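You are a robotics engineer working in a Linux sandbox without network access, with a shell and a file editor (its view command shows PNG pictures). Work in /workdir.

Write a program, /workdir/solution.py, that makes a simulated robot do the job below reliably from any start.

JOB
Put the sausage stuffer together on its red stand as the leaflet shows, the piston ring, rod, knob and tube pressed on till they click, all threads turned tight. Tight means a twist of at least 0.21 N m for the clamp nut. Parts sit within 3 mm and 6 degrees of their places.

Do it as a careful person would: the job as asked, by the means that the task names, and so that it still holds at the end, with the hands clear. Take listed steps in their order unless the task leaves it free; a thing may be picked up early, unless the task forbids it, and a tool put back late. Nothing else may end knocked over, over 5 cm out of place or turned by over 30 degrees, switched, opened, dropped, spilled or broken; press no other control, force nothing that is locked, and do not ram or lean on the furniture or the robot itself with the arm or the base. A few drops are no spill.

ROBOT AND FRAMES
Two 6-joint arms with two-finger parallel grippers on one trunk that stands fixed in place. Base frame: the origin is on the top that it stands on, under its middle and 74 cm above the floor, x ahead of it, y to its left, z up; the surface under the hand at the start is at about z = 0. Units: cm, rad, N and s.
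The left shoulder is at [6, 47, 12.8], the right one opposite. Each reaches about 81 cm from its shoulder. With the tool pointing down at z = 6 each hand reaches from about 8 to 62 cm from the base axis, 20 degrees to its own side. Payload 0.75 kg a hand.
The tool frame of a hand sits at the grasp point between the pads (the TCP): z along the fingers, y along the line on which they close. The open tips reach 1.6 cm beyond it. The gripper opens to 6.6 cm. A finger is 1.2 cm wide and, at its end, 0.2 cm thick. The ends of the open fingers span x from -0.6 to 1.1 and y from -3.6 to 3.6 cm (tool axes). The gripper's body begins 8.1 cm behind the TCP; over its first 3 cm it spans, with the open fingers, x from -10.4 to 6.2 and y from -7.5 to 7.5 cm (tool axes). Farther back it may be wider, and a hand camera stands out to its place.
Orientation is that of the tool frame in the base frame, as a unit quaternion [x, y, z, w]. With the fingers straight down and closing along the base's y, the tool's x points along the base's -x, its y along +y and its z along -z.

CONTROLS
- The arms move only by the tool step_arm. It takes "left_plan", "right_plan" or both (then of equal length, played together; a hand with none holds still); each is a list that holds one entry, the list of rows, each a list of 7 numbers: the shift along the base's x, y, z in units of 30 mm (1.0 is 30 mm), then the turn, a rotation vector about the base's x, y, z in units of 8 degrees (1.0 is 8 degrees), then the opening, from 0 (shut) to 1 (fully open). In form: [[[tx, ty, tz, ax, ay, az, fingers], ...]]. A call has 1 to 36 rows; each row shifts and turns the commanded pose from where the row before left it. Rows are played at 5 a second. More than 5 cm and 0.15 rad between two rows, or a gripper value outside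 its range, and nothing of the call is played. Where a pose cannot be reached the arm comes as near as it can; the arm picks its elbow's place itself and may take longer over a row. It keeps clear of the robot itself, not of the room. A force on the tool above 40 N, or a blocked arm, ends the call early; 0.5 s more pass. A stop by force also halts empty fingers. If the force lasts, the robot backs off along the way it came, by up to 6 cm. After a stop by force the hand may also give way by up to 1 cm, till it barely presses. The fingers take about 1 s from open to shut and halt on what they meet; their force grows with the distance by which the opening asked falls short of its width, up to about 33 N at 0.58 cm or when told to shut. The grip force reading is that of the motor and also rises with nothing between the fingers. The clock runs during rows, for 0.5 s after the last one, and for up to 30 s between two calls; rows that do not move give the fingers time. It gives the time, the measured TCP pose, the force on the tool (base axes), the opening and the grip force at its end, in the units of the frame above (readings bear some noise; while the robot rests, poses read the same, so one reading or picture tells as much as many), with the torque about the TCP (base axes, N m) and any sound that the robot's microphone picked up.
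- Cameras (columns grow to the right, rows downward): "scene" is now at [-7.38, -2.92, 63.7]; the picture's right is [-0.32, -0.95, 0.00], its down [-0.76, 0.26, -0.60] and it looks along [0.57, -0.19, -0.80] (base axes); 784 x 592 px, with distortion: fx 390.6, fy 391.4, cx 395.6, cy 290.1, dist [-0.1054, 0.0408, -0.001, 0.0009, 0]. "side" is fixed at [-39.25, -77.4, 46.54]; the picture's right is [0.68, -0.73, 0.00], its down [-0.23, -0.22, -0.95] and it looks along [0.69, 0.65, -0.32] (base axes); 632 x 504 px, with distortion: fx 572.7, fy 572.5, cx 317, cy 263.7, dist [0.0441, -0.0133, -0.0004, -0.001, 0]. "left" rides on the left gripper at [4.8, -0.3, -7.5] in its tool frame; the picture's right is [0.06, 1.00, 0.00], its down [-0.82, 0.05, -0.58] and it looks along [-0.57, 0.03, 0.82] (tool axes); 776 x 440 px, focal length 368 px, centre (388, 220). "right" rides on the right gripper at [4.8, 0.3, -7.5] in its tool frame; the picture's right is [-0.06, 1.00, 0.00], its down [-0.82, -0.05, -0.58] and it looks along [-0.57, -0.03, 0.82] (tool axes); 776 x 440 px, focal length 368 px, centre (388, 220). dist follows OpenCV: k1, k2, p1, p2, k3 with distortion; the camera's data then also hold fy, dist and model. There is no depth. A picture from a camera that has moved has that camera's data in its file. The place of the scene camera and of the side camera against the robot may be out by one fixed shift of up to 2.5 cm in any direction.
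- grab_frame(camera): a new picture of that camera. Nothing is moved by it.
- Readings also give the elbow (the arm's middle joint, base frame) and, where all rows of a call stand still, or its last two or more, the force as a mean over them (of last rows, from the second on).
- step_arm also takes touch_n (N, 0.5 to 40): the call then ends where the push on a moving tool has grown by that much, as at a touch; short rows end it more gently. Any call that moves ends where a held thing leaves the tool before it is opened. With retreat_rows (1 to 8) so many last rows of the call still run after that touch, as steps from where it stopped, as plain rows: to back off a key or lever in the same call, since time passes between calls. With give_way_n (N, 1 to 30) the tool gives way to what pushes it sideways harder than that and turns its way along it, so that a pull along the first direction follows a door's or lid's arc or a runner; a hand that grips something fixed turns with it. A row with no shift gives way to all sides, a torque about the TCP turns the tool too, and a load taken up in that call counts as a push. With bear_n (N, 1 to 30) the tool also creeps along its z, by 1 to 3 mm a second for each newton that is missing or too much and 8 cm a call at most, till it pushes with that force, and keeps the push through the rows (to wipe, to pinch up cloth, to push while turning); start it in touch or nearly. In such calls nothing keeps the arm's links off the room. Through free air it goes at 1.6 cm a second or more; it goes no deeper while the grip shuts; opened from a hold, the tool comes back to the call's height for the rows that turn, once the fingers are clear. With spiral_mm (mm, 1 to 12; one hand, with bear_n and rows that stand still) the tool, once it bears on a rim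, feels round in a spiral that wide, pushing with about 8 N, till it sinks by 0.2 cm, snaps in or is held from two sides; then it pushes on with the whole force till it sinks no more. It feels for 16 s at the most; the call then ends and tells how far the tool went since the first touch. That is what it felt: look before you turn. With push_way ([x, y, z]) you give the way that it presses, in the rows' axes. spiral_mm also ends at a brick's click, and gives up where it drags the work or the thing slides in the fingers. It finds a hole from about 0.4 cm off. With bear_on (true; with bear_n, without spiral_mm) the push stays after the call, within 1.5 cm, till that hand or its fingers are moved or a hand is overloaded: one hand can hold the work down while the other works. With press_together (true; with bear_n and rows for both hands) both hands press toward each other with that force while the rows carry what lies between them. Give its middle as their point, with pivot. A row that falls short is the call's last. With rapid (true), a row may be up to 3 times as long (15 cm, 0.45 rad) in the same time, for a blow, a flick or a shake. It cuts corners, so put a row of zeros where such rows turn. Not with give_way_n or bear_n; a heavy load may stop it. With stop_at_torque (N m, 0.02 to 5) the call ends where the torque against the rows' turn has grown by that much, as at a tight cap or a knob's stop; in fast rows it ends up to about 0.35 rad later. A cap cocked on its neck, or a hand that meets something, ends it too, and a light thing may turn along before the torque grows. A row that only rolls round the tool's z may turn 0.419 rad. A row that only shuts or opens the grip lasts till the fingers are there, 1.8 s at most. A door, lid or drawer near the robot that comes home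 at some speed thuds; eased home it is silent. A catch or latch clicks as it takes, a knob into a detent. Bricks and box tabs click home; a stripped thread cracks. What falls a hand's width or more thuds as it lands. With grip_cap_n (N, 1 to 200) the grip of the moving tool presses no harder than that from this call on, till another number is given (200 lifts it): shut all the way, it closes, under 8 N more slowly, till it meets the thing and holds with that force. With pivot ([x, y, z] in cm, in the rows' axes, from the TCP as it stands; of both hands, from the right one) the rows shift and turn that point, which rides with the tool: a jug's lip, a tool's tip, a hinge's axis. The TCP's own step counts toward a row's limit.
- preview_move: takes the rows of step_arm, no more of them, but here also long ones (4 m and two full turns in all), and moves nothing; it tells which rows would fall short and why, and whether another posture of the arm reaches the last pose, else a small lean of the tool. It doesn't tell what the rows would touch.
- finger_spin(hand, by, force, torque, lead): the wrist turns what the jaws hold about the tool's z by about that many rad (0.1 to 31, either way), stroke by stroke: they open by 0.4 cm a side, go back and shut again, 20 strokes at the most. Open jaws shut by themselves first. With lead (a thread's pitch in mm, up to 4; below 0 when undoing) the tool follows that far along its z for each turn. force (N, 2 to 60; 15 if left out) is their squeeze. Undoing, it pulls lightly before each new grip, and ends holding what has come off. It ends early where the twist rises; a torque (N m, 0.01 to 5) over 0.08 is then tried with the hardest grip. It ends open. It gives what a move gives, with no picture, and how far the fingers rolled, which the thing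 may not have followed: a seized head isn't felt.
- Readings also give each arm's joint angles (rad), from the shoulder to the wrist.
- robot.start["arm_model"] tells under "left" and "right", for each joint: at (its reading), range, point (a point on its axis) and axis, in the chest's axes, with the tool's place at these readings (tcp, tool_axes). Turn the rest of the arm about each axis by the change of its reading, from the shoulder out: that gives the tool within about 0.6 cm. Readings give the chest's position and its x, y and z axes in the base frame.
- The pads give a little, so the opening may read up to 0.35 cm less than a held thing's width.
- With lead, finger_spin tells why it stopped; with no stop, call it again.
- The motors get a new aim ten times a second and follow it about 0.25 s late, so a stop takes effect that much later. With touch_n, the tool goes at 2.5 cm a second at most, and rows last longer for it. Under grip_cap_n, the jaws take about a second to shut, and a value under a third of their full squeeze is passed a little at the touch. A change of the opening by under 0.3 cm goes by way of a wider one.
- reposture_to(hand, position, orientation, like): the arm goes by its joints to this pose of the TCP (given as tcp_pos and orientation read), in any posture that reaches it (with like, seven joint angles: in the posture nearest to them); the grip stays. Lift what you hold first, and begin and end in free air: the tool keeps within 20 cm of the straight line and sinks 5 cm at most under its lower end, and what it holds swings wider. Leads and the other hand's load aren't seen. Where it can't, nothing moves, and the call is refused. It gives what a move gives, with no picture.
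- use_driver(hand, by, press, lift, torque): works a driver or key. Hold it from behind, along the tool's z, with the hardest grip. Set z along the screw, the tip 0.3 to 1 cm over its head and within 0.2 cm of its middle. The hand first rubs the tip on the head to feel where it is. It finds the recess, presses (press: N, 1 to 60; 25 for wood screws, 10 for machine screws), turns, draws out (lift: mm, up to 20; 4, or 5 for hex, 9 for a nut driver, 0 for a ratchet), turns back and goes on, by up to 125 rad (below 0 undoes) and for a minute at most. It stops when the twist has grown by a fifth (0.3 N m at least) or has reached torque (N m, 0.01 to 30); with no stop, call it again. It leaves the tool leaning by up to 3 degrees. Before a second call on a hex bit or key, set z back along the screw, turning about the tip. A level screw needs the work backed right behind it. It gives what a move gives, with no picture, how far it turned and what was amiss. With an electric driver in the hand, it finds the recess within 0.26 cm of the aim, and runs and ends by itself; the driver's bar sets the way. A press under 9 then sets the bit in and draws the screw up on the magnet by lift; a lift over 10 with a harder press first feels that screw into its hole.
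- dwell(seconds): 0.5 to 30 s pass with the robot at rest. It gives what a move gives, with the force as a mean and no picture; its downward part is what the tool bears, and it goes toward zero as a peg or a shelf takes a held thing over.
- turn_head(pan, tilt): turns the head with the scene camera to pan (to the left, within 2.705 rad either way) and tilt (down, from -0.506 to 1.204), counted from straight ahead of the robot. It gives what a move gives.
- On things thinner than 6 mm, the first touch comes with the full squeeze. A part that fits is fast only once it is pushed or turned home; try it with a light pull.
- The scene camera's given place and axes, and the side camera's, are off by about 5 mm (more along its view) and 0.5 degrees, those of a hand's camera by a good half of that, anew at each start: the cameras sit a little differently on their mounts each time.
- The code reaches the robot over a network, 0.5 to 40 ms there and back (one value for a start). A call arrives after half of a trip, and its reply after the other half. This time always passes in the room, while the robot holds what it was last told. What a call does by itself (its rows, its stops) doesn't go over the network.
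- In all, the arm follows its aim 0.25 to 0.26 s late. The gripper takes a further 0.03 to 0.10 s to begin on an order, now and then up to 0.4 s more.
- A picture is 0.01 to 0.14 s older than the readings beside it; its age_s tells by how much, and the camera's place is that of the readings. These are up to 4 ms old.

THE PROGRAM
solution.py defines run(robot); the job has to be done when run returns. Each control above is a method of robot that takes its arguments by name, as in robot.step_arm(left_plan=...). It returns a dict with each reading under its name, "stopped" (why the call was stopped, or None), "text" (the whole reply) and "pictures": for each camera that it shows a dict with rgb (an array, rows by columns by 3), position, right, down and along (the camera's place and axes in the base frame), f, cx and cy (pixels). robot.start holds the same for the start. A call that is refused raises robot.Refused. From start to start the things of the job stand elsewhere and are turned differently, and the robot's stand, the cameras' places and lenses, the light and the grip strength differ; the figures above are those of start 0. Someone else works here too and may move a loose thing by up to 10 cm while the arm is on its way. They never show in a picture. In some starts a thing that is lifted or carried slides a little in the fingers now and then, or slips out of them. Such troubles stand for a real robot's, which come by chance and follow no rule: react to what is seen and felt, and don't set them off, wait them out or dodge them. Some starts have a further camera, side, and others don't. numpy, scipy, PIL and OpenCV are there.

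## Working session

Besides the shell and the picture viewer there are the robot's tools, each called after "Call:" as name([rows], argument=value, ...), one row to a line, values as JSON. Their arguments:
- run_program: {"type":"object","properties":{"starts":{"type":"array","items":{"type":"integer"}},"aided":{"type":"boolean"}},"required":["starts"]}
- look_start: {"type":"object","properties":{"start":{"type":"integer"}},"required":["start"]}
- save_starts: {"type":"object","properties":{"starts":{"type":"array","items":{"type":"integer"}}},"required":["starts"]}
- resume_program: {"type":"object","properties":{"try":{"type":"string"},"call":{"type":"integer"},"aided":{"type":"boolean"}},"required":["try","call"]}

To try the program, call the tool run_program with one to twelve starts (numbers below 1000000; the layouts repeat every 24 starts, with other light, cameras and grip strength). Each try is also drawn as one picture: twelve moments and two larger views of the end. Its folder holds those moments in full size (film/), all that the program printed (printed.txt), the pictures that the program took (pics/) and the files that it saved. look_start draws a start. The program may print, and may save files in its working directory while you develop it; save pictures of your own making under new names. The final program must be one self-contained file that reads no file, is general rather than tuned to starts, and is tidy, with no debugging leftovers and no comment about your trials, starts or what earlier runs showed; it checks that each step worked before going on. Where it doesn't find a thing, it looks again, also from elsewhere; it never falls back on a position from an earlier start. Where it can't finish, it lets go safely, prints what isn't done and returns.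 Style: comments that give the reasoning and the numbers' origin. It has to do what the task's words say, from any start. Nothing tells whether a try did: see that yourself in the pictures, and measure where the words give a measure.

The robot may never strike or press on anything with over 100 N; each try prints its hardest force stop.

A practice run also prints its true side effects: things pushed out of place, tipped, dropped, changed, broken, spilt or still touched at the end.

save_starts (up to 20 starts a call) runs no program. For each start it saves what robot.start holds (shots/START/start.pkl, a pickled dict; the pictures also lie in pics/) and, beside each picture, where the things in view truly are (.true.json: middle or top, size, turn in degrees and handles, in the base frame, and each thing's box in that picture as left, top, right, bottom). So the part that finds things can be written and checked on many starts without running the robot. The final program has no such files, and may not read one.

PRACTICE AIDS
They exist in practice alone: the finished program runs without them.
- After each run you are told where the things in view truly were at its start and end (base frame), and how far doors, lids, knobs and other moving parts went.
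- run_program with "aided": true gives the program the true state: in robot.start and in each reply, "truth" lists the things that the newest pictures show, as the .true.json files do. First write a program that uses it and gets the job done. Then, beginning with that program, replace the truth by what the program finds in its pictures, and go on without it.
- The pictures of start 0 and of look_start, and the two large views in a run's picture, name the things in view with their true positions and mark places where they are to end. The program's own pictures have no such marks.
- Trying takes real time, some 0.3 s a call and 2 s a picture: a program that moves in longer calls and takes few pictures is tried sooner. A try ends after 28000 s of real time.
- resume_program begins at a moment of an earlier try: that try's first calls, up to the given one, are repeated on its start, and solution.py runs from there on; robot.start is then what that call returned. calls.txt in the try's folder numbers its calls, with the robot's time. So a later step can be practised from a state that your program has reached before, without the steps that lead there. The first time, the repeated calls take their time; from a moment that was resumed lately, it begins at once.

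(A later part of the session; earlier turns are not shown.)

```bash
cd /workdir && ls && wc -l src/*.py && cat build.sh && diff -rq src src_052; cmp solution.py final_048.py
```

```text
build.sh
dev
final_039.py
final_045.py
final_048.py
mont.py
pics
runs
shots
solution.py
solution_037.py
src
src_024
src_026
src_028
src_029
src_032
src_036
src_039
src_050
src_052
start0
v
  196 src/a_geo.py
   53 src/b_parts.py
  152 src/c_see.py
  249 src/c_see2.py
   71 src/d_kin.py
   86 src/d_kin2.py
   94 src/e_room.py
  265 src/f_arm.py
  768 src/g_job.py
   14 src/h_run.py
 1948 total
#!/bin/bash
# ./build.sh [final | runs/NNN_startS/stateK.pkl]
cd /workdir
if [ "$1" = final ]; then cat src/*.py > solution.py; else cat src/*.py dev/wrap.py > solution.py; fi
if [ -f "$1" ]; then echo "_RESUME = '$(base64 -w0 $1)'" >> solution.py; fi
python -c "import runpy;runpy.run_path('solution.py')" && echo built
```

```bash
cd /workdir && cat src/g_job.py
```

```text
# ---------------------------------------------------------------- the job

# How far along the stand's axis (for the tube, the spout's) a part's underside is when it is home.
SEATS = {"seal": 4.6, "piston": 5.1, "ring": 6.0, "rod": 6.9, "barrel": 5.1, "yoke": 17.6,
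         "bush": 17.66, "nut": 18.8, "knob": 20.73, "tube": 5.35}
CLICKING = "ring", "rod", "knob", "tube"

# Where a part can be held: the height on its axis that goes between the pads (0.5 cm from
# the fingertips), its width there, and the opening on the way down.
GRIPS = {
    "seal": [(0.65, 5.98, 6.6)],
    "piston": [(2.6, 2.22, 4.2), (0.45, 5.22, 6.6)],
    "ring": [(0.8, 5.17, 6.6)],
    "rod": [(9.5, 1.2, 3.6)],
    "barrel": [(9.5, 6.0, 6.6)],
    "yoke": [(0.85, 3.9, 5.6)],
    "bush": [(1.8, 3.0, 4.6)],
    "nut": [(1.15, 2.88, 4.4)],
    "knob": [(2.15, 4.35, 6.0)],
    "tube": [(1.0, 3.05, 4.8), (5, 1.7, 3.2), (8, 1.6, 3.2)],
}
# The leans of the fingers against a part's axis (degrees) at which it can be put in: best,
# least and most. The rings go in with the hand upright between the tie rods; the barrel
# must leave its lower end in view; the tube goes on from the side, below the yoke.
LEANS = dict.fromkeys(GRIPS, (0, -50, 50)) | {
    "seal": (0, -5, 5), "ring": (0, -5, 5), "barrel": (20, 15, 60), "tube": (-55, -70, -50)}
REGRIP = 2.5  # the cost of putting a part down and gripping it anew: more than any lean within its range

# A part that slips goes down by up to 3 cm at once. Only these are long enough to stay held.
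SLIP = {"rod": 3, "barrel": 3}

# Views of the stand for calibration, chosen so that every joint takes several angles:
# heading (from the direction in which the arm reaches), lean, sideways lean, TCP height.
STAND_VIEWS = [(0, 0, 0, 28), (0, 15, 0, 36), (0, 25, 0, 27), (0, 10, -25, 27), (-60, 10, 0, 27),
               (-100, -10, 0, 27), (-50, 0, 25, 27), (50, 15, 0, 27), (100, -10, 0, 27), (60, 0, -25, 27)]
# One picture shows some 25 cm of the table, so these cover what the arm reaches: the middle
# first, then the fringe, where a dropped part may roll.
TABLE_SPOTS = [(22, -40), (42, -42), (44, -4), (20, -4), (8, -24), (52, -24), (34, -56), (28, 16)]

# The least share of a part's outline that has to lie on edges for it to count as seen.
# The clear barrel gives 0.55, the others 0.6 to 1, and an empty place up to 0.4.
SEEN = 0.47
# The twist to read at a tight nut is the 0.21 N m asked for and up to 0.1 of friction in the
# wrist. More is tried for, but the fingers slip at 0.35 to 0.6, by the strength of the grip.
ENOUGH_TWIST, TWIST = 0.33, 0.4
THREAD, PITCH = 0.75, 0.125  # how far above its seat a nut meets the thread, and the thread's pitch
ROUND_NUT = 4.6  # the opening at which turning fingers clear both the nut and the bush by 0.9 cm


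def bearing(way):
    return np.degrees(np.arctan2(way[1], way[0]))


def kind_of(name):
    return name.split()[0]


def lean_of(held):
    return np.degrees(np.arctan2(-held[0, 2], -held[2, 2]))


def grasps(kind):
    """The ways to hold a part, the handiest first, as (cost, its pose in the tool frame, grip).
    Parts go to the pads' middle, 0.3 cm off the tool's axis; nuts go on the axis."""
    (best, least, most), ways = LEANS[kind], []
    pad, body = shifted(0 if kind == "nut" else 0.3, 0, TIP - 0.5), part_points(kind)
    for (k, grip), lean in itertools.product(enumerate(GRIPS[kind]), range(-135, 136, 5)):
        # A leaning finger's corner dips by up to 0.3 cm, too near the step under the piston's boss.
        spot = shifted(z=grip[0] + 0.3 * (kind == "piston" and k == 0) * abs(np.sin(np.radians(2 * lean))))
        x, y, z = put(pad @ inv(spot @ downward(90, lean)), body).T
        if z.min() < -7 or (kind != "yoke" and (np.abs(y) > grip[2] / 2)[(z < TIP) & (np.abs(x) < 1.5)].any()):
            continue  # the part would meet the palm, or a wider stretch of it the fingers
        beyond = max(least - lean, lean - most, 0)
        cost = 0.2 * k + (REGRIP + 0.01 * beyond if beyond else 0.04 * abs(lean - best))
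        ways += [(cost, pad @ inv(spot @ downward(heading, lean)), grip)
                 for heading in range(0, 360, 180 if kind == "yoke" else 15)]
    return sorted(ways, key=lambda way: way[0])


class Job:
    def __init__(self, robot):
        self.robot, self.room = robot, Room()
        self.arm = Arm(robot, "right", self.room)
        self.home = self.arm.q
        self.parts = {}  # name -> pose, loose or fitted, but not while held
        self.last_seen = {}  # name -> place, of parts that have gone from there
        self.pictures = []  # of the table, before anything is moved
        # The part in the hand: (name, pose in the tool frame), that pose as it was gripped,
        # the pictures of it since, and the opening that frees it.
        self.held, self.gripped, self.views, self.opening = None, None, [], None
        self.wants_regrip = False
        self.clicked, self.disturbed = set(), set()  # names; a disturbed part can lie in any way
        self.failed_grasps = []  # tool poses, since the last one that worked

    @property
    def stand(self):
        return self.arm.calibration.stand

    def note(self, name, T):
        """Record where a part is, or with None that it isn't where it was."""
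        if name in self.parts:
            self.last_seen[name] = self.parts.pop(name)[:2, 3]
        self.room.posts.pop(name, None)
        if T is not None:
            self.parts[name], self.room.posts[name] = T, part_posts(kind_of(name), T)

    def bodies(self, but=()):
        bodies = {name: (SOLIDS[kind_of(name)], T) for name, T in self.parts.items()}
        bodies["stand"] = SOLIDS["stand"], self.stand
        if self.held:
            bodies[self.held[0]] = SOLIDS[kind_of(self.held[0])], self.arm.pose @ self.held[1]
        return [body for name, body in bodies.items() if name not in but]

    # ------------------------------------------------------------ looking round

    def view_of(self, point, turn, height):
        """Tool pose at this height from which `point` shows above the fingers in the picture."""
        camera = turn @ self.arm.mount
        ray = camera[:3, :3] @ [0, -0.2, 1]
        return shifted(*(point - ray * (point[2] - height - camera[2, 3]) / ray[2] - camera[:3, 3])) @ turn

    def overhead(self, point, turn):
        """A picture of `point` from well above, the camera turned by `turn` degrees from the
        arm's way. It comes in a list, which is empty if the arm can't get there."""
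        arm = self.arm
        heading = bearing(point - arm.model.points[0]) + turn
        for lean, height in itertools.product((0, 15, 30, 45), (20, 26, 32)):
            q = arm.model.solve(self.view_of(point, downward(heading, lean), height))
            if q is not None and self.room.arm_gap(arm.model, q, hand_points(arm.OPEN)) > 2:
                arm.travel(q, opening=arm.OPEN)
                return [arm.look()]
        return []

    def spot_from_head(self):
        """The head camera's picture and the stand's rough pose in it; the head turns if need be."""
        for pan in None, -0.6, 0, -0.3:
            if pan is not None:
                self.robot.turn_head(pan=pan, tilt=0.85)
            scene = Picture(self.robot.grab_frame(camera="scene")["pictures"]["scene"])
            scene.table = table_hue([scene])
            if (stand := find_stand(scene)) is not None:
                return scene, stand
        raise Stuck("the stand is nowhere to be seen")

    def calibrate(self):
        arm, frames, readings = self.arm, [], []
        scene, stand = self.spot_from_head()
        # The stand is known to 3 cm so far and the tall loose parts not at all: stay above them.
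        self.room.posts["unknown"] = [(*stand[:2, 3], 40, TIE_ROD_TOP)]
        for heading, lean, sideways, height in STAND_VIEWS:
            turn = downward(bearing(stand[:3, 3] - arm.model.points[0]) + heading, lean) @ turned(x=-sideways)
            q = arm.model.solve(self.view_of(put(stand, 6 * UP), turn, height))
            if q is not None:
                arm.travel(q, opening=arm.OPEN)
                frames.append(arm.frame())
                readings.append(arm.q)
        arm.calibration = Calibration(arm.model, measure_mount(frames, arm.mount, arm.width), stand, [3, 3, 0.2])
        mount = arm.calibration.mount
        pictures = [Picture(f, arm.calibration.camera(q), mount, arm.width) for f, q in zip(frames, readings)]
        arm.table = table_hue(pictures)
        for picture in pictures:
            picture.table = arm.table
        if arm.calibration.begin(pictures, readings) < 0.55:  # a right fit confirms about 0.8
            raise Stuck("the arm could not be calibrated on the stand")
        self.room.add_stand(self.stand)
        T = fit([scene], SOLIDS["stand"], spot_stand(scene, self.stand), spread(1.5, 0.5), (), (6, 4, 3, 2, 2))[0]
        scene.camera = self.stand @ inv(T) @ scene.camera
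        self.pictures = [*pictures, scene]

    def free_cells(self):
        """Cells in which a loose part can lie: not in the robot, the stand, another part or the leaflet."""
        free = CELLS[:, 0] < self.room.leaflet_foot
        for name, posts in self.room.posts.items():
            if name not in ("clutter", "unknown", "hunted"):
                for x, y, radius, _ in posts:
                    free &= np.hypot(CELLS[:, 0] - x, CELLS[:, 1] - y) > radius - 0.5
        return free

    def accept(self, name, found, merit):
        """Note the best of these candidates for a part, if it has more than this merit. Right ones
        have 0.43 and more and wrong ones up to 0.33; steel and clear plastic get 0.6 of that."""
        merit *= 0.6 if name in ("rod", "barrel") else 1
        self.note(name, max([(merit, None), *found], key=lambda candidate: candidate[0])[1])
        return name in self.parts

    def hunt(self, name):
        """Find a part that isn't where it was: round there, on the stand (next, if that is near)
        and all over the table. A plain rest on the table is the likelier, and the more pictures
        show nothing better, the fainter a likeness is followed up."""
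        kind, pictures, seat = kind_of(name), [], self.place(name)[:3, 3]
        spots = [np.r_[spot, 0] for spot in [self.last_seen.get(name), *TABLE_SPOTS] if spot is not None]
        spots.insert(1 if norm((spots[0] - seat)[:2]) < 12 else len(spots), seat)
        self.room.posts["hunted"] = [(*spots[0][:2], 13, 2 * middle_of(kind)[2, 3]), (*seat[:2], 8, seat[2] + 5)]
        anyhow = name in self.disturbed
        self.disturbed.add(name)
        rests = resting(kind) + laid_out(kind) * (kind in ("seal", "ring", "rod")) if anyhow else laid_out(kind)
        on_stand = put(self.stand, grid(span(5, 0.8), span(8, 0.8), seat[2] + np.arange(0, 5, 0.8)))
        around = grid(span(16, 0.8), span(16, 0.8), [0.7, 1.5, 2.5, 3.5])
        for spot in spots:
            new = [picture for turn in (0, 70, -70) for picture in self.overhead(spot, turn)]
            if not new:
                continue
            pictures += new
            found = search(pictures, kind, rests, self.free_cells(), self.bodies())
            if anyhow and name == "yoke" and norm((spot - seat)[:2]) < 12:
                found += search_threaded(new, self.place(name), self.bodies())
            if anyhow and not self.accept(name, found, 0.55):
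                places = np.vstack([on_stand, spot * [1, 1, 0] + around])
                found += search_askew(new, kind, places[places[:, 0] < self.room.leaflet_foot], self.bodies())
            if self.accept(name, found, max(0.5 - 0.025 * len(pictures), 0.38)):
                del self.room.posts["hunted"]
                return
        raise Stuck(f"the {name} is nowhere to be seen")

    def survey(self):
        """Find the leaflet's foot, the parts (the plainest first), and what else covers the table."""
        def bare_table():
            like, weight = plan_view(self.pictures, "table", 0)
            return (like * (weight > 0)).max(0) > 0.3, weight.sum(0) > 0.2

        behind = bare_table()[0][:, np.abs(CELLS_Y - self.stand[1, 3]) < 14].mean(1) < 0.3
        self.room.leaflet_foot = min(CELLS_X[behind & (CELLS_X > self.stand[0, 3] + 7)], default=np.inf) - 0.6
        for spot in TABLE_SPOTS[:4]:
            self.pictures += self.overhead(np.r_[spot, 0], 0)
        names = "barrel", "yoke", "tube", "seal", "ring", "rod", "piston", "knob", "bush", "nut 1", "nut 2"
        for name in [name for name in names if name not in self.parts]:
            kind = kind_of(name)
            self.accept(name, search(self.pictures, kind, laid_out(kind), self.free_cells(), self.bodies()), 0.38)
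        for name in [name for name in names if name not in self.parts]:
            self.hunt(name)
        bare, seen = bare_table()
        free = cv2.erode(self.free_cells().reshape(bare.shape).astype(np.uint8), np.ones((7, 7), np.uint8))
        self.room.posts["clutter"] = [(CELLS_X[2 * i], CELLS_Y[2 * j], 0.3, CLUTTER_TOP)
                                      for i, j in np.argwhere(((free > 0) & ~bare & seen)[::2, ::2])]
        self.pictures = []
        del self.room.posts["unknown"]

    # ------------------------------------------------------------ picking

    def rise(self, name, tool):
        """How far above this tool pose the fingertips are well clear of the part."""
        return 2.5 + self.room.posts[name][0][3] - put(tool, TIP * UP)[2]

    def plan_grasp(self, name, without=()):
        """The best way to hold a part where it lies, handy and well clear of all but the named
        things: (cost, its pose, that in the tool frame, grip). With no way there is only the cost."""
        arm, kind, best = self.arm, kind_of(name), (np.inf,)
        poses = [self.parts[name]]
        if kind in SYMMETRIC and abs(poses[0][2, 2]) < 0.5:  # lying, so either end can be its top
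            poses.append(poses[0] @ middle_of(kind) @ turned(y=180) @ inv(middle_of(kind)))
        on_rack = put(poses[0], part_points(kind))[:, 2].min() > 0.5
        for (cost, held, grip), T in itertools.product(grasps(kind), poses):
            tool, points = T @ inv(held), hand_points(grip[2])
            sunk = max(-put(tool, points)[:, 2].min(), 0)  # a part that lies low is gripped that much higher
            tool = shifted(z=sunk) @ tool
            cost += 2 * abs(tool[2, 1]) + 3 * sunk + 2 * sum(
                norm(twist_to(tool, failed) / [2, 2, 2, 0.5, 0.5, 0.5]) < 1 for failed in self.failed_grasps)
            if cost >= best[0] or abs(tool[2, 1]) > 0.3 or sunk > 0.55:
                continue
            q = arm.model.solve(tool)
            if q is None or arm.model.solve(shifted(z=self.rise(name, tool) + 1) @ tool, q) is None:
                continue
            gap = self.room.arm_gap(arm.model, q, points, [name, *without, "clutter"])
            soft = gap if on_rack else self.room.arm_gap(arm.model, q, points, [name, *without])
            cost += 3 * max(0, 1.5 - gap) ** 2 + 0.7 * np.clip(0.8 - soft, 0, 1.5) + 0.1 * abs(q[5])
< truncated lines 266-440 >
... key=lambda option: option[0])
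        if best[1] is None:
            raise BadGrip(f"the {name} needs another grip")
        self.carry_to(best[1] @ shifted(z=hover))
        self.arm.heard = ""
        return best[1]

    def observe(self, place, onto=None):
        """Measure the held part, the stand, and the loose part that it goes `onto`, from here.
        Returns the goal to steer the part to."""
        picture = self.arm.look()
        self.measure_held(picture)
        if onto and self.check(onto, picture):
            place[:2, 3] = self.parts[onto][:2, 3]
        if self.room_at(place, 0)[0] < 0.05:
            raise Stuck(f"the {self.held[0]} has shifted in the fingers")
        return self.sight_stand(picture) @ place

    def height(self, goal):
        return (inv(goal) @ self.arm.pose @ self.steered)[2, 3]

    def lower(self, goal, height, pace=0.4):
        """Aim the part at this height before its goal. Returns the height that it comes to."""
        self.arm.move(goal @ shifted(z=height) @ inv(self.steered), pace, free=False)
        return self.height(goal)

    def line_up(self, goal, height):
        held = self.steered
        self.arm.settle(goal @ shifted(z=height) @ inv(held), -goal[:3, 2], 0.055, held[:3, 3])

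    def rub(self, goal, height):
        """Bear on a rim and circle. Friction holds the part back, so its circle is a small one."""
        k = np.arange(17)
        circle = 0.3 * np.sin(k * np.pi / 16) * np.array([np.cos(0.9 * k), np.sin(0.9 * k)])
        path = [self.arm.model.solve(goal @ shifted(x, y, height) @ inv(self.steered), self.arm.q) for x, y in circle.T]
        self.arm.follow([q for q in path if q is not None], 1.5, free=False)
        return self.height(goal)

    def enter(self, place, gate, onto=None, tries=12):
        """Get the part past a rim that it meets `gate` cm before its place. If it lands on the
        rim, rub it about; then lift it, measure again and try ever farther to the sides.
        A loose part that it goes `onto` would be dragged by rubbing. The piston is measured each
        time; the rod's end is half hidden by now, so only when it may have been pushed aside."""
        passed = max(gate - 0.52, 0.33)  # a snap fit begins to bind at 0.2
        for k in range(tries):
            aside = 0.035 * np.sqrt(max(k - 1, 0)) * np.array([np.cos(2.4 * k), np.sin(2.4 * k)])
            goal = self.observe(place, onto if onto == "piston" or k % 3 == 2 else None) @ shifted(*aside)
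            self.line_up(goal, gate + 0.4)
            height = self.lower(goal, gate - 0.85)
            if height > passed and not onto:
                height = self.rub(goal, gate - 0.85)
            if height < passed or self.arm.snapped:
                return goal
            self.lower(goal, gate + 1)
        raise BadGrip(f"the {self.held[0]} doesn't go in")

    def seat(self, goal):
        """Set the part down on its seat, with a push of about 5 N, and of 10 if it stays short.
        The push is eased off again, or the hand would lunge as the fingers open."""
        if self.lower(goal, -0.3) > 0.2 and self.lower(goal, -0.7) > 0.4:
            raise BadGrip(f"the {self.held[0]} doesn't go home")
        self.arm.relax()

    def press(self, goal):
        """Push the part home till it clicks, with 30 N at the most. The arm gives 10 to 20 N
        for each cm of overtravel. The click has to hold when the push is eased off."""
        arm = self.arm
        for depth in np.arange(0.2, 2.1, 0.3):
            if arm.snapped or arm.force @ goal[:3, 2] > 30:
                break
            self.lower(goal, -depth)
        arm.relax()
        if not arm.snapped:
            self.lower(goal, 2.5)
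            raise Stuck(f"the {self.held[0]} doesn't click")
        self.clicked.add(self.held[0])

    def let_go(self, T, back=4, way=UP):
        """Leave the part at T, draw back and check it. Returns the picture."""
        arm, name = self.arm, self.held[0]
        arm.heard = ""
        arm.grip(self.opening)
        self.held = None
        self.note(name, T)
        arm.withdraw(back * way)
        if "pop" in arm.heard:
            self.clicked.discard(name)
            raise Stuck(f"the {name} has popped off")
        try:
            return self.confirm(name)
        except Stuck:
            self.note(name, None)
            raise

    def confirm(self, name, doubt=0.15):
        """A picture that shows a fitted part in its place: from here, or else from above."""
        for turn in None, 0, 70, -70:
            for picture in [self.arm.look()] if turn is None else self.overhead(self.parts[name][:3, 3], turn):
                if self.check(name, picture, doubt):
                    return picture
        raise Stuck(f"the {name} isn't in its place")

    def check(self, name, picture, doubt=0.15):
        """Whether the picture shows a fitted part in its place. Its record is set right."""
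        fix = self.sight_stand(picture)
        T, share = seek(picture, SOLIDS[kind_of(name)], fix @ self.parts[name],
                        spread([doubt, doubt, 0.05], 0.3), self.bodies([name]))
        if share > SEEN:
            self.note(name, inv(fix) @ T)
        return share > SEEN

    # ------------------------------------------------------------ the leaflet's steps
    # A gate is the height above its seat at which a part meets a rim, and follows from the outlines.

    def place(self, name, over=None):
        """Where a part belongs on the stand, or at that height in line with the part `over`."""
        side = {"nut 1": -1, "nut 2": 1}.get(name, 0)
        axis = {"tube": SPOUT, "yoke": turned(z=90)}.get(name, shifted(y=side * TIE_ROD_Y))
        T = self.stand @ axis @ shifted(z=SEATS[kind_of(name)])
        if over:
            T[:2, 3] = self.parts[over][:2, 3]
        return T

    def is_home(self, name):
        """Whether a part that had to be looked for has turned up in its place."""
        T = inv(self.place(name)) @ self.parts[name]
        square = T[2, 2] > 0.99 and (name != "yoke" or abs(T[0, 0]) > 0.99)
        down = -0.3 < T[2, 3] < 0.3 + THREAD * (kind_of(name) == "nut")
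        return square and down and norm(T[:2, 3]) < 0.7 and (name in self.clicked or name not in CLICKING)

    def fit_seal(self):
        """The cup has no room for fingers beside the seal, so it is let in from the rim."""
        place = self.bring(self.place("seal"), 4.5)
        goal = self.observe(place)
        self.line_up(goal, 2.2)
        self.lower(goal, 1.75)
        self.let_go(place)

    def fit_piston(self):
        place = self.bring(self.place("piston"), 4, 3.4)
        goal = self.observe(place)
        self.line_up(goal, 0.6)
        self.seat(goal)
        self.let_go(place)

    def fit_ring(self):
        """A landing on the rim tips it between the pads, so each try gets a fresh grip."""
        place = self.bring(self.place("ring", "piston"), 4, 5.6)
        self.press(self.enter(place, 0.76, "piston", tries=1))
        self.check("piston", self.let_go(place))

    def fit_rod(self):
        place = self.bring(self.place("rod", "piston"), 5.5, 3)
        goal = self.enter(place, 1.55, "piston")
        self.lower(goal, 0)
        self.press(goal)
        self.let_go(place)

    def centre_piston(self):
        """The barrel has 1 mm of play round the piston and 2.5 mm in the cup, so the piston has
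        to be in the cup's middle. The rod serves as a handle to set it there."""
        for tries_left in range(4, -1, -1):
            self.confirm("piston", doubt=0.3)
            for name in "ring", "rod":
                self.note(name, self.place(name, "piston"))
            if norm(twist_to(self.stand, self.parts["piston"])[:2]) < 0.15 or not tries_left:
                return
            try:
                self.pick("rod", 0.4)
                goal = self.observe(self.place("rod"))
                self.line_up(goal, 0.4)
                self.seat(goal)
            finally:
                if self.held:
                    self.note("piston", self.place("piston"))
                    self.let_go(self.place("rod"))

    def fit_barrel(self):
        """A landing on the ring drags the piston aside, so it isn't tried for long."""
        place = self.bring(self.place("barrel", "piston"), 18.5)
        goal = self.observe(place)
        self.lower(goal, 12, 1.5)
        self.arm.move(goal @ shifted(z=3.5) @ inv(self.steered))
        self.seat(self.enter(place, 1.6, "piston", tries=2))
        self.let_go(place, 9)

    def fit_yoke(self):
        """It passes the push rod, the tie rods' ends, and the shoulders below their threads.
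        The fingers open only so far that their tips could be 0.7 cm into the barrel and not wedge."""
        place = self.bring(self.place("yoke"), 6.2, 4.6)
        goal = self.observe(place)
        self.line_up(goal, 4.7)
        self.lower(goal, 3.8)
        self.enter(place, 3.16)
        self.seat(self.enter(place, 1.2))
        self.check("rod", self.let_go(place, 6))

    def fit_bush(self):
        """It goes over the rod first, and then takes the rod along to the yoke's hole."""
        place = self.bring(self.place("bush", "rod"), 6.2, 4)
        self.lower(self.enter(place, 4.2, "rod"), 1.9)
        place = pose(self.place("bush", "yoke")[:3, 3], place[:3, :3])
        self.seat(self.enter(place, 1.14))
        self.check("rod", self.let_go(place, 5))

    def fit_nut(self):
        """It slips over the tie rod's end and comes to rest where the thread begins."""
        place = self.bring(self.place(self.held[0]), 4.5, 3.8)
        self.lower(self.enter(place, 1.96), THREAD)
        self.let_go(place @ shifted(z=THREAD))

    def fit_knob(self):
        place = self.bring(self.place("knob", "bush"), 4, 5.4)
        self.press(self.enter(place, 1.17, "rod"))
        self.let_go(place)

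    def fit_tube(self):
        place = self.bring(self.place("tube"), 3.2)
        self.press(self.enter(place, 1.2))
        self.let_go(place, 5, -self.arm.pose[:3, 2])

    def mount(self, name):
        if self.held and (self.wants_regrip or self.held[0] != name):
            self.lay_down()
        if not self.held:
            # A neighbour that went astray while it was put aside would be an unseen obstacle.
            for lost in sorted(({name} | (self.last_seen.keys() - self.clicked)) - self.parts.keys()):
                self.hunt(lost)
            if self.is_home(name):
                return
            if name == "barrel":
                self.centre_piston()
            if name == "knob":  # tightening has shifted the yoke, and the bush and the rod with it
                self.confirm("bush")
            first = self.first_to_move(name)
            self.pick(first, 5 if first == "rod" else 2.5)  # the rod stands deep in its block
        if self.held[0] != name:
            raise Stuck(f"the {self.held[0]} has to be put aside first")
        getattr(self, "fit_" + kind_of(name))()

    # ------------------------------------------------------------ the nuts' threads

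    def upright(self, nut, wrist):
        """Joints for the upright hand round a nut at this point, with the last joint at `wrist`."""
        q = self.arm.model.solve(shifted(*nut) @ shifted(z=0.6 + TIP) @ downward(0))
        if q is None:
            raise Stuck("a nut is out of reach")
        return np.r_[q[:5], wrist]

    def sight_nut(self, name):
        """Look at a nut from above. Returns the point to steer to, and its height above its seat."""
        arm = self.arm
        arm.grip(ROUND_NUT)
        arm.travel(self.upright(self.parts[name][:3, 3] + 3 * UP, arm.q[5]))
        picture = arm.look()
        fix = self.sight_stand(picture)
        T, share = seek(picture, SOLIDS["nut"], fix @ self.parts[name],
                        spread([0.05, 0.05, 0.3], 0.2), self.bodies([name]))
        if share < SEEN:
            raise Stuck(f"{name} isn't on its tie rod")
        self.note(name, inv(fix) @ T)
        return T[:3, 3], self.parts[name][2, 3] - SEATS["nut"]

    def stroke(self, nut, angle, step, torque):
        """Wind the open hand back, grip the nut and turn it. False if the twist ended the stroke.
        Slipping fingers push the hand aside and rolling lets it creep, so it is centred twice."""
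        arm = self.arm

        def centre():
            arm.settle(arm.model.true(self.upright(nut + 0.15 * UP, arm.q[5])), -UP, 0.2)

        arm.grip(ROUND_NUT)
        centre()
        arm.grip(ROUND_NUT)
        arm.roll(2.8 - angle - arm.aim[5], 0.4)  # the wrist ends at 3.1 rad
        centre()
        arm.grip(0)
        if not 2.5 < arm.width < 3.1:
            raise Stuck("the fingers missed a nut")
        arm.move(shifted(z=-0.15) @ arm.pose, free=False)
        return arm.roll(angle, step, stop_at_torque=torque)

    def run_down(self, name):
        """Spin a nut down till it is just above the yoke, so that the yoke stays level."""
        nut, height = self.sight_nut(name)
        advance = PITCH * 5.6 / (2 * np.pi)
        for k in range(round((min(height, 0.8) - 0.15) / advance)):
            if not self.stroke(nut - k * advance * UP, 5.6, 0.4, 0.15):
                break
        if self.sight_nut(name)[1] > 0.55:
            raise Stuck(f"{name} hasn't gone down its thread")

    def tighten(self, name):
        """Turn a nut till the twist rises, and on in small steps till it is enough."""
        arm, nut, twist = self.arm, self.sight_nut(name)[0], 0
        for _ in range(8):
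            if twist < ENOUGH_TWIST and not self.stroke(nut, 4, 0.12, 0.3):
                for _ in range(6):
                    if twist < TWIST:
                        arm.roll(0.035, 0.04)
                        twist = max(twist, arm.twist)
        if self.sight_nut(name)[1] > 0.5 or twist < ENOUGH_TWIST:
            raise Stuck(f"{name} doesn't come tight")

    # ------------------------------------------------------------ mishaps

    def leave(self):
        """Put down what is held, and take the open hand back to where it began."""
        if self.held:
            self.lay_down()
        self.arm.travel(self.home, opening=self.arm.OPEN)
        self.held = None

    def attempt(self, step, *args):
        """Try a step till it works. A part that keeps failing gets a fresh grip."""
        for k in range(10):
            try:
                getattr(self, step)(*args)
                return True
            except Stuck as trouble:
                print(f"{' '.join((step, *args))}: {trouble}")
                self.wants_regrip = isinstance(trouble, BadGrip) or k % 2 == 1
                if isinstance(trouble, Dropped):
                    if self.held:
                        self.last_seen[self.held[0]] = (self.arm.pose @ self.held[1])[:2, 3]
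                    self.held, self.arm.opening = None, self.opening
        return False
```

```bash
cd /workdir && sed -n 264,442p src/g_job.py
```

```text
            soft = gap if on_rack else self.room.arm_gap(arm.model, q, points, [name, *without])
            cost += 3 * max(0, 1.5 - gap) ** 2 + 0.7 * np.clip(0.8 - soft, 0, 1.5) + 0.1 * abs(q[5])
            # The fingertips may have to be close, as when a ring lies loose on the piston.
            but_tips = points[points[:, 2] < 1]
            if cost < best[0] and self.room.arm_gap(arm.model, q, but_tips, [name, *without, "clutter"]) > 0.3:
                best = cost, T, inv(tool) @ T, grip
        return best

    def first_to_move(self, name):
        """The part itself, or a loose neighbour if putting that aside gains more than a fresh grip costs."""
        options = [(self.plan_grasp(name)[0], name)]
        if options[0][0] > REGRIP:
            options += [(self.plan_grasp(name, [other])[0] + REGRIP, other) for other, T in self.parts.items()
                        if norm((T - self.parts[name])[:2, 3]) < 15 and norm((T - self.stand)[:2, 3]) > TIE_ROD_Y + 1]
        return min(options, key=lambda option: option[0])[1]

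    def sight_loose(self, name, guess):
        """A last look at a part before it is gripped: as it was thought to rest, or else tipped.
        One picture overstates an error in depth about twofold, so half of that is taken back."""
        picture = self.arm.look()
        for tilt, least in (0.3, SEEN), (5, SEEN + 0.15):
            doubt = spread([0.45, 0.45, 0.2], [tilt, tilt, 3])
            T, share = seek(picture, SOLIDS[kind_of(name)], guess, doubt, self.bodies())
            if share > least:
                ray = (T - picture.camera)[:3, 3]
                return pose(0.5 * ray * (guess - T)[2, 3] / ray[2]) @ T
        raise Stuck(f"the {name} has been moved")

    def pick(self, name, lift=2.5):
        arm, (cost, *plan) = self.arm, self.plan_grasp(name)
        if cost == np.inf:
            self.note(name, None)  # it may have been seen wrongly
            raise Stuck(f"the {name} can't be reached")
        T, held, (z, width, opening) = plan
        self.failed_grasps.append(T @ inv(held))
        rise = self.rise(name, T @ inv(held))
        arm.travel(arm.model.solve(shifted(z=rise) @ T @ inv(held)), opening=opening)
        # Till it is in the hand, any mishap means that the part has to be looked for again.
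        self.note(name, None)
        T = self.sight_loose(name, T)
        self.disturbed.add(name)
        for _ in range(3):  # a joint that sticks can take the descent too far off for a low rim
            arm.settle(shifted(z=rise - 2) @ T @ inv(held), -UP, 0.12)
            arm.move(T @ inv(held), 0.6)
            if norm(twist_to(T @ inv(held), arm.pose)[:3]) < 0.25:
                break
        arm.grip(0)
        if abs(arm.width - width + 0.15) > 0.45:  # the pads give by about 0.15 cm
            arm.grip(opening)
            raise Stuck(f"the {name} could not be gripped")
        held = inv(arm.pose) @ T
        held[1, 3] -= put(held, z * UP)[1]  # the jaws centre it
        self.held, self.gripped, self.views, self.opening = (name, held), held, [], opening
        self.failed_grasps = []
        arm.withdraw(lift * UP)

    def plan_rest(self):
        """A free place on the table for the held part, from which it can be picked up as needed:
        the tube lying, the others as upright as the hand allows, their top towards the arm."""
        arm, held, kind = self.arm, self.steered, kind_of(self.held[0])
        points, body, shoulder = hand_points(self.opening), part_points(kind), arm.model.points[0]
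        spots = grid(np.arange(12, 46, 2), np.arange(-42, 6, 2), [0])
        spots = spots[np.argsort(np.abs(norm(spots - shoulder, axis=1) - 42))]  # the handiest reach
        rests = laid_out(kind) * (kind == "tube") + [turned(y=tilt) for tilt in range(0, 130, 10)]
        for rest, margin in itertools.product(rests, (4, 2.5, 1.5)):
            rest = min((rest @ turned(z=spin) for spin in range(0, 360, 3)), key=lambda R: (R @ inv(held))[2, 2])
            rest = shifted(z=-put(rest, np.vstack([body, put(inv(held), points[len(HAND_BODY):])]))[:, 2].min()) @ rest
            room = min(margin, put(rest @ inv(held), HAND_BODY)[:, 2].min() - 0.2)
            if room < 0.5:
                continue
            for spot, turn in itertools.product(spots, (180, 135, 225, 90, 270, 0)):
                T = shifted(*spot) @ turned(z=bearing(spot - shoulder) + turn) @ rest
                if self.room.gap(put(T, body)) < 0.5 * margin + 1:
                    continue
                low, high = (arm.model.solve(shifted(z=z) @ T @ inv(held)) for z in (0, 4))
                if low is not None and high is not None and self.room.arm_gap(arm.model, low, points) > room:
                    return T
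        return None

    def lay_down(self):
        """Put the held part on the table, if the way it is held allows that."""
        name, arm, T = self.held[0], self.arm, self.plan_rest()
        if T is not None:
            self.carry_to(shifted(z=4) @ T)
            self.measure_held(arm.look())
            arm.move(T @ inv(self.steered), 0.6, free=False)
            arm.grip(self.opening)
            self.held = None
            self.note(name, T)
            arm.withdraw(self.rise(name, arm.pose) * UP)
            if name != "tube" and T[2, 2] < 0.99:  # it has toppled, one way or the other
                self.note(name, None)

    # ------------------------------------------------------------ steering a held part

    @property
    def steered(self):
        """The held part's pose in the tool frame. A ring that has tipped between the pads is taken
        as level: it rights itself as it lands, while a leaning hand would meet the tie rods."""
        name, held = self.held
        if name not in ("seal", "ring"):
            return held
        middle = pose((held @ middle_of(name))[:3, 3])
        return middle @ turned(y=-lean_of(held)) @ inv(middle) @ held

    def measure_held(self, picture):
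        """Measure how the part lies in the fingers. It stays put in the pictures while what is
        behind it changes, so all of them are fitted together. Only if that clearly fails is it
        taken to have slid or slipped, or else to have tipped about the line between the pads."""
        (name, held), tool = self.held, self.arm.pose
        solids, others = SOLIDS[kind_of(name)], self.bodies([name])
        # A short part's tilt hardly shows; it is known better from how it stood on the table.
        tilt = 1 if name in ("rod", "barrel", "yoke", "tube") else 0.15

        def doubt(shift, turn):
            A = carry(put(tool, TIP * UP), (tool @ held)[:3, 3])
            return A @ spread(shift, turn, tool) @ A.T

        def sought(tip, down):
            wide = doubt([0.35, 0.06, 0.45], [tilt, tip, 1.5]) + spread([0, 0, 0.3 * down], 0)
            return seek(picture, solids, shifted(z=-0.8 * down) @ tool @ held, wide, others)

        for view in self.views:
            view.camera = picture.camera
        self.views.append(picture)
        T = fit(self.views, solids, tool @ self.gripped, doubt([0.12, 0.05, 0.15], [tilt, tilt, 1]),
                others, (10, 6, 4, 3, 2, 2), tool @ held)[0]
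        share = picture.evidence(solids, T, others, 2)[2]
        # A long part's sides match wherever it is along them, so its slip shows less: the right
        # height fits better by about 0.14 of the outline, a wrong one by up to 0.03.
        slid = sought(tilt, 0)
        if name in SLIP and (slipped := sought(tilt, SLIP[name]))[1] > slid[1] + 0.05:
            slid = slipped
        for loose, better in slid, sought(8, 0):
            if better > share + (0.06 if name in SLIP else 0.14):
                T, share, self.gripped, self.views = loose, better, inv(tool) @ loose, [picture]
        self.held = name, inv(tool) @ T

    def sight_stand(self, picture):
        """The shift from where the model has the stand to where this picture shows it."""
        doubt = self.arm.calibration.play(self.arm.q, self.stand[:3, 3], 0.001)
        T = fit([picture], SOLIDS["stand"], self.stand, doubt, self.bodies(["stand"]), (6, 4, 3, 2, 2))[0]
        return T @ inv(self.stand)

    def room_at(self, goal, hover):
        """The hand's gap when the part is at its goal, and the joints there. There is none if the
        part leans too far in the fingers, or the arm doesn't reach from `hover` cm before the goal.
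        The fingertips are meant to be close."""
        arm, points, (name, held) = self.arm, hand_points(self.opening), self.held
        _, least, most = LEANS[kind_of(name)]
        q = arm.model.solve(goal @ inv(self.steered)) if least - 10 < lean_of(held) < most + 10 else None
        if q is None or arm.model.solve(goal @ shifted(z=hover) @ inv(self.steered), q) is None:
            return -np.inf, None
        between_fingers = [] if name == "tube" else ["rod", "barrel"]
        return self.room.arm_gap(arm.model, q, points[points[:, 2] < -2], ["clutter", *between_fingers]), q

    def carry_to(self, T):
        """Carry the held part to T, with room below for it to slip wherever the reach allows."""
        name, held = self.held
        body, slip = part_points(kind_of(name)), SLIP.get(name, 0)
        loads = [put(held, np.vstack([body, body - down * UP])) for down in (slip, slip / 2)] if slip else []
        self.arm.travel(self.arm.model.solve(T @ inv(self.steered)), [*loads, put(held, body)])

    def bring(self, target, hover, release=None):
        """Carry the held part to `hover` cm before its target, turned about its axis so that the
        hand has most room there. Returns the target so turned."""
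        name, best = self.held[0], (np.inf, None)
        self.measure_held(self.arm.look())
        if release and release < self.arm.width:
            raise BadGrip(f"the {name} is held by its wide end")
        self.opening = release or self.opening
        for turn in (0, 180) if name == "yoke" else range(0, 360, 3):
            place = target @ turned(z=turn)
            gap, q = self.room_at(place, hover + 1)
            if gap > 0.3:
                cost = max(0, 1.5 - gap) ** 2 + 0.1 * abs(q[5]) + 2 * (place @ inv(self.steered))[2, 2]
                best = min(best, (cost, place), key=lambda option: option[0])
        if best[1] is None:
            raise BadGrip(f"the {name} needs another grip")
```

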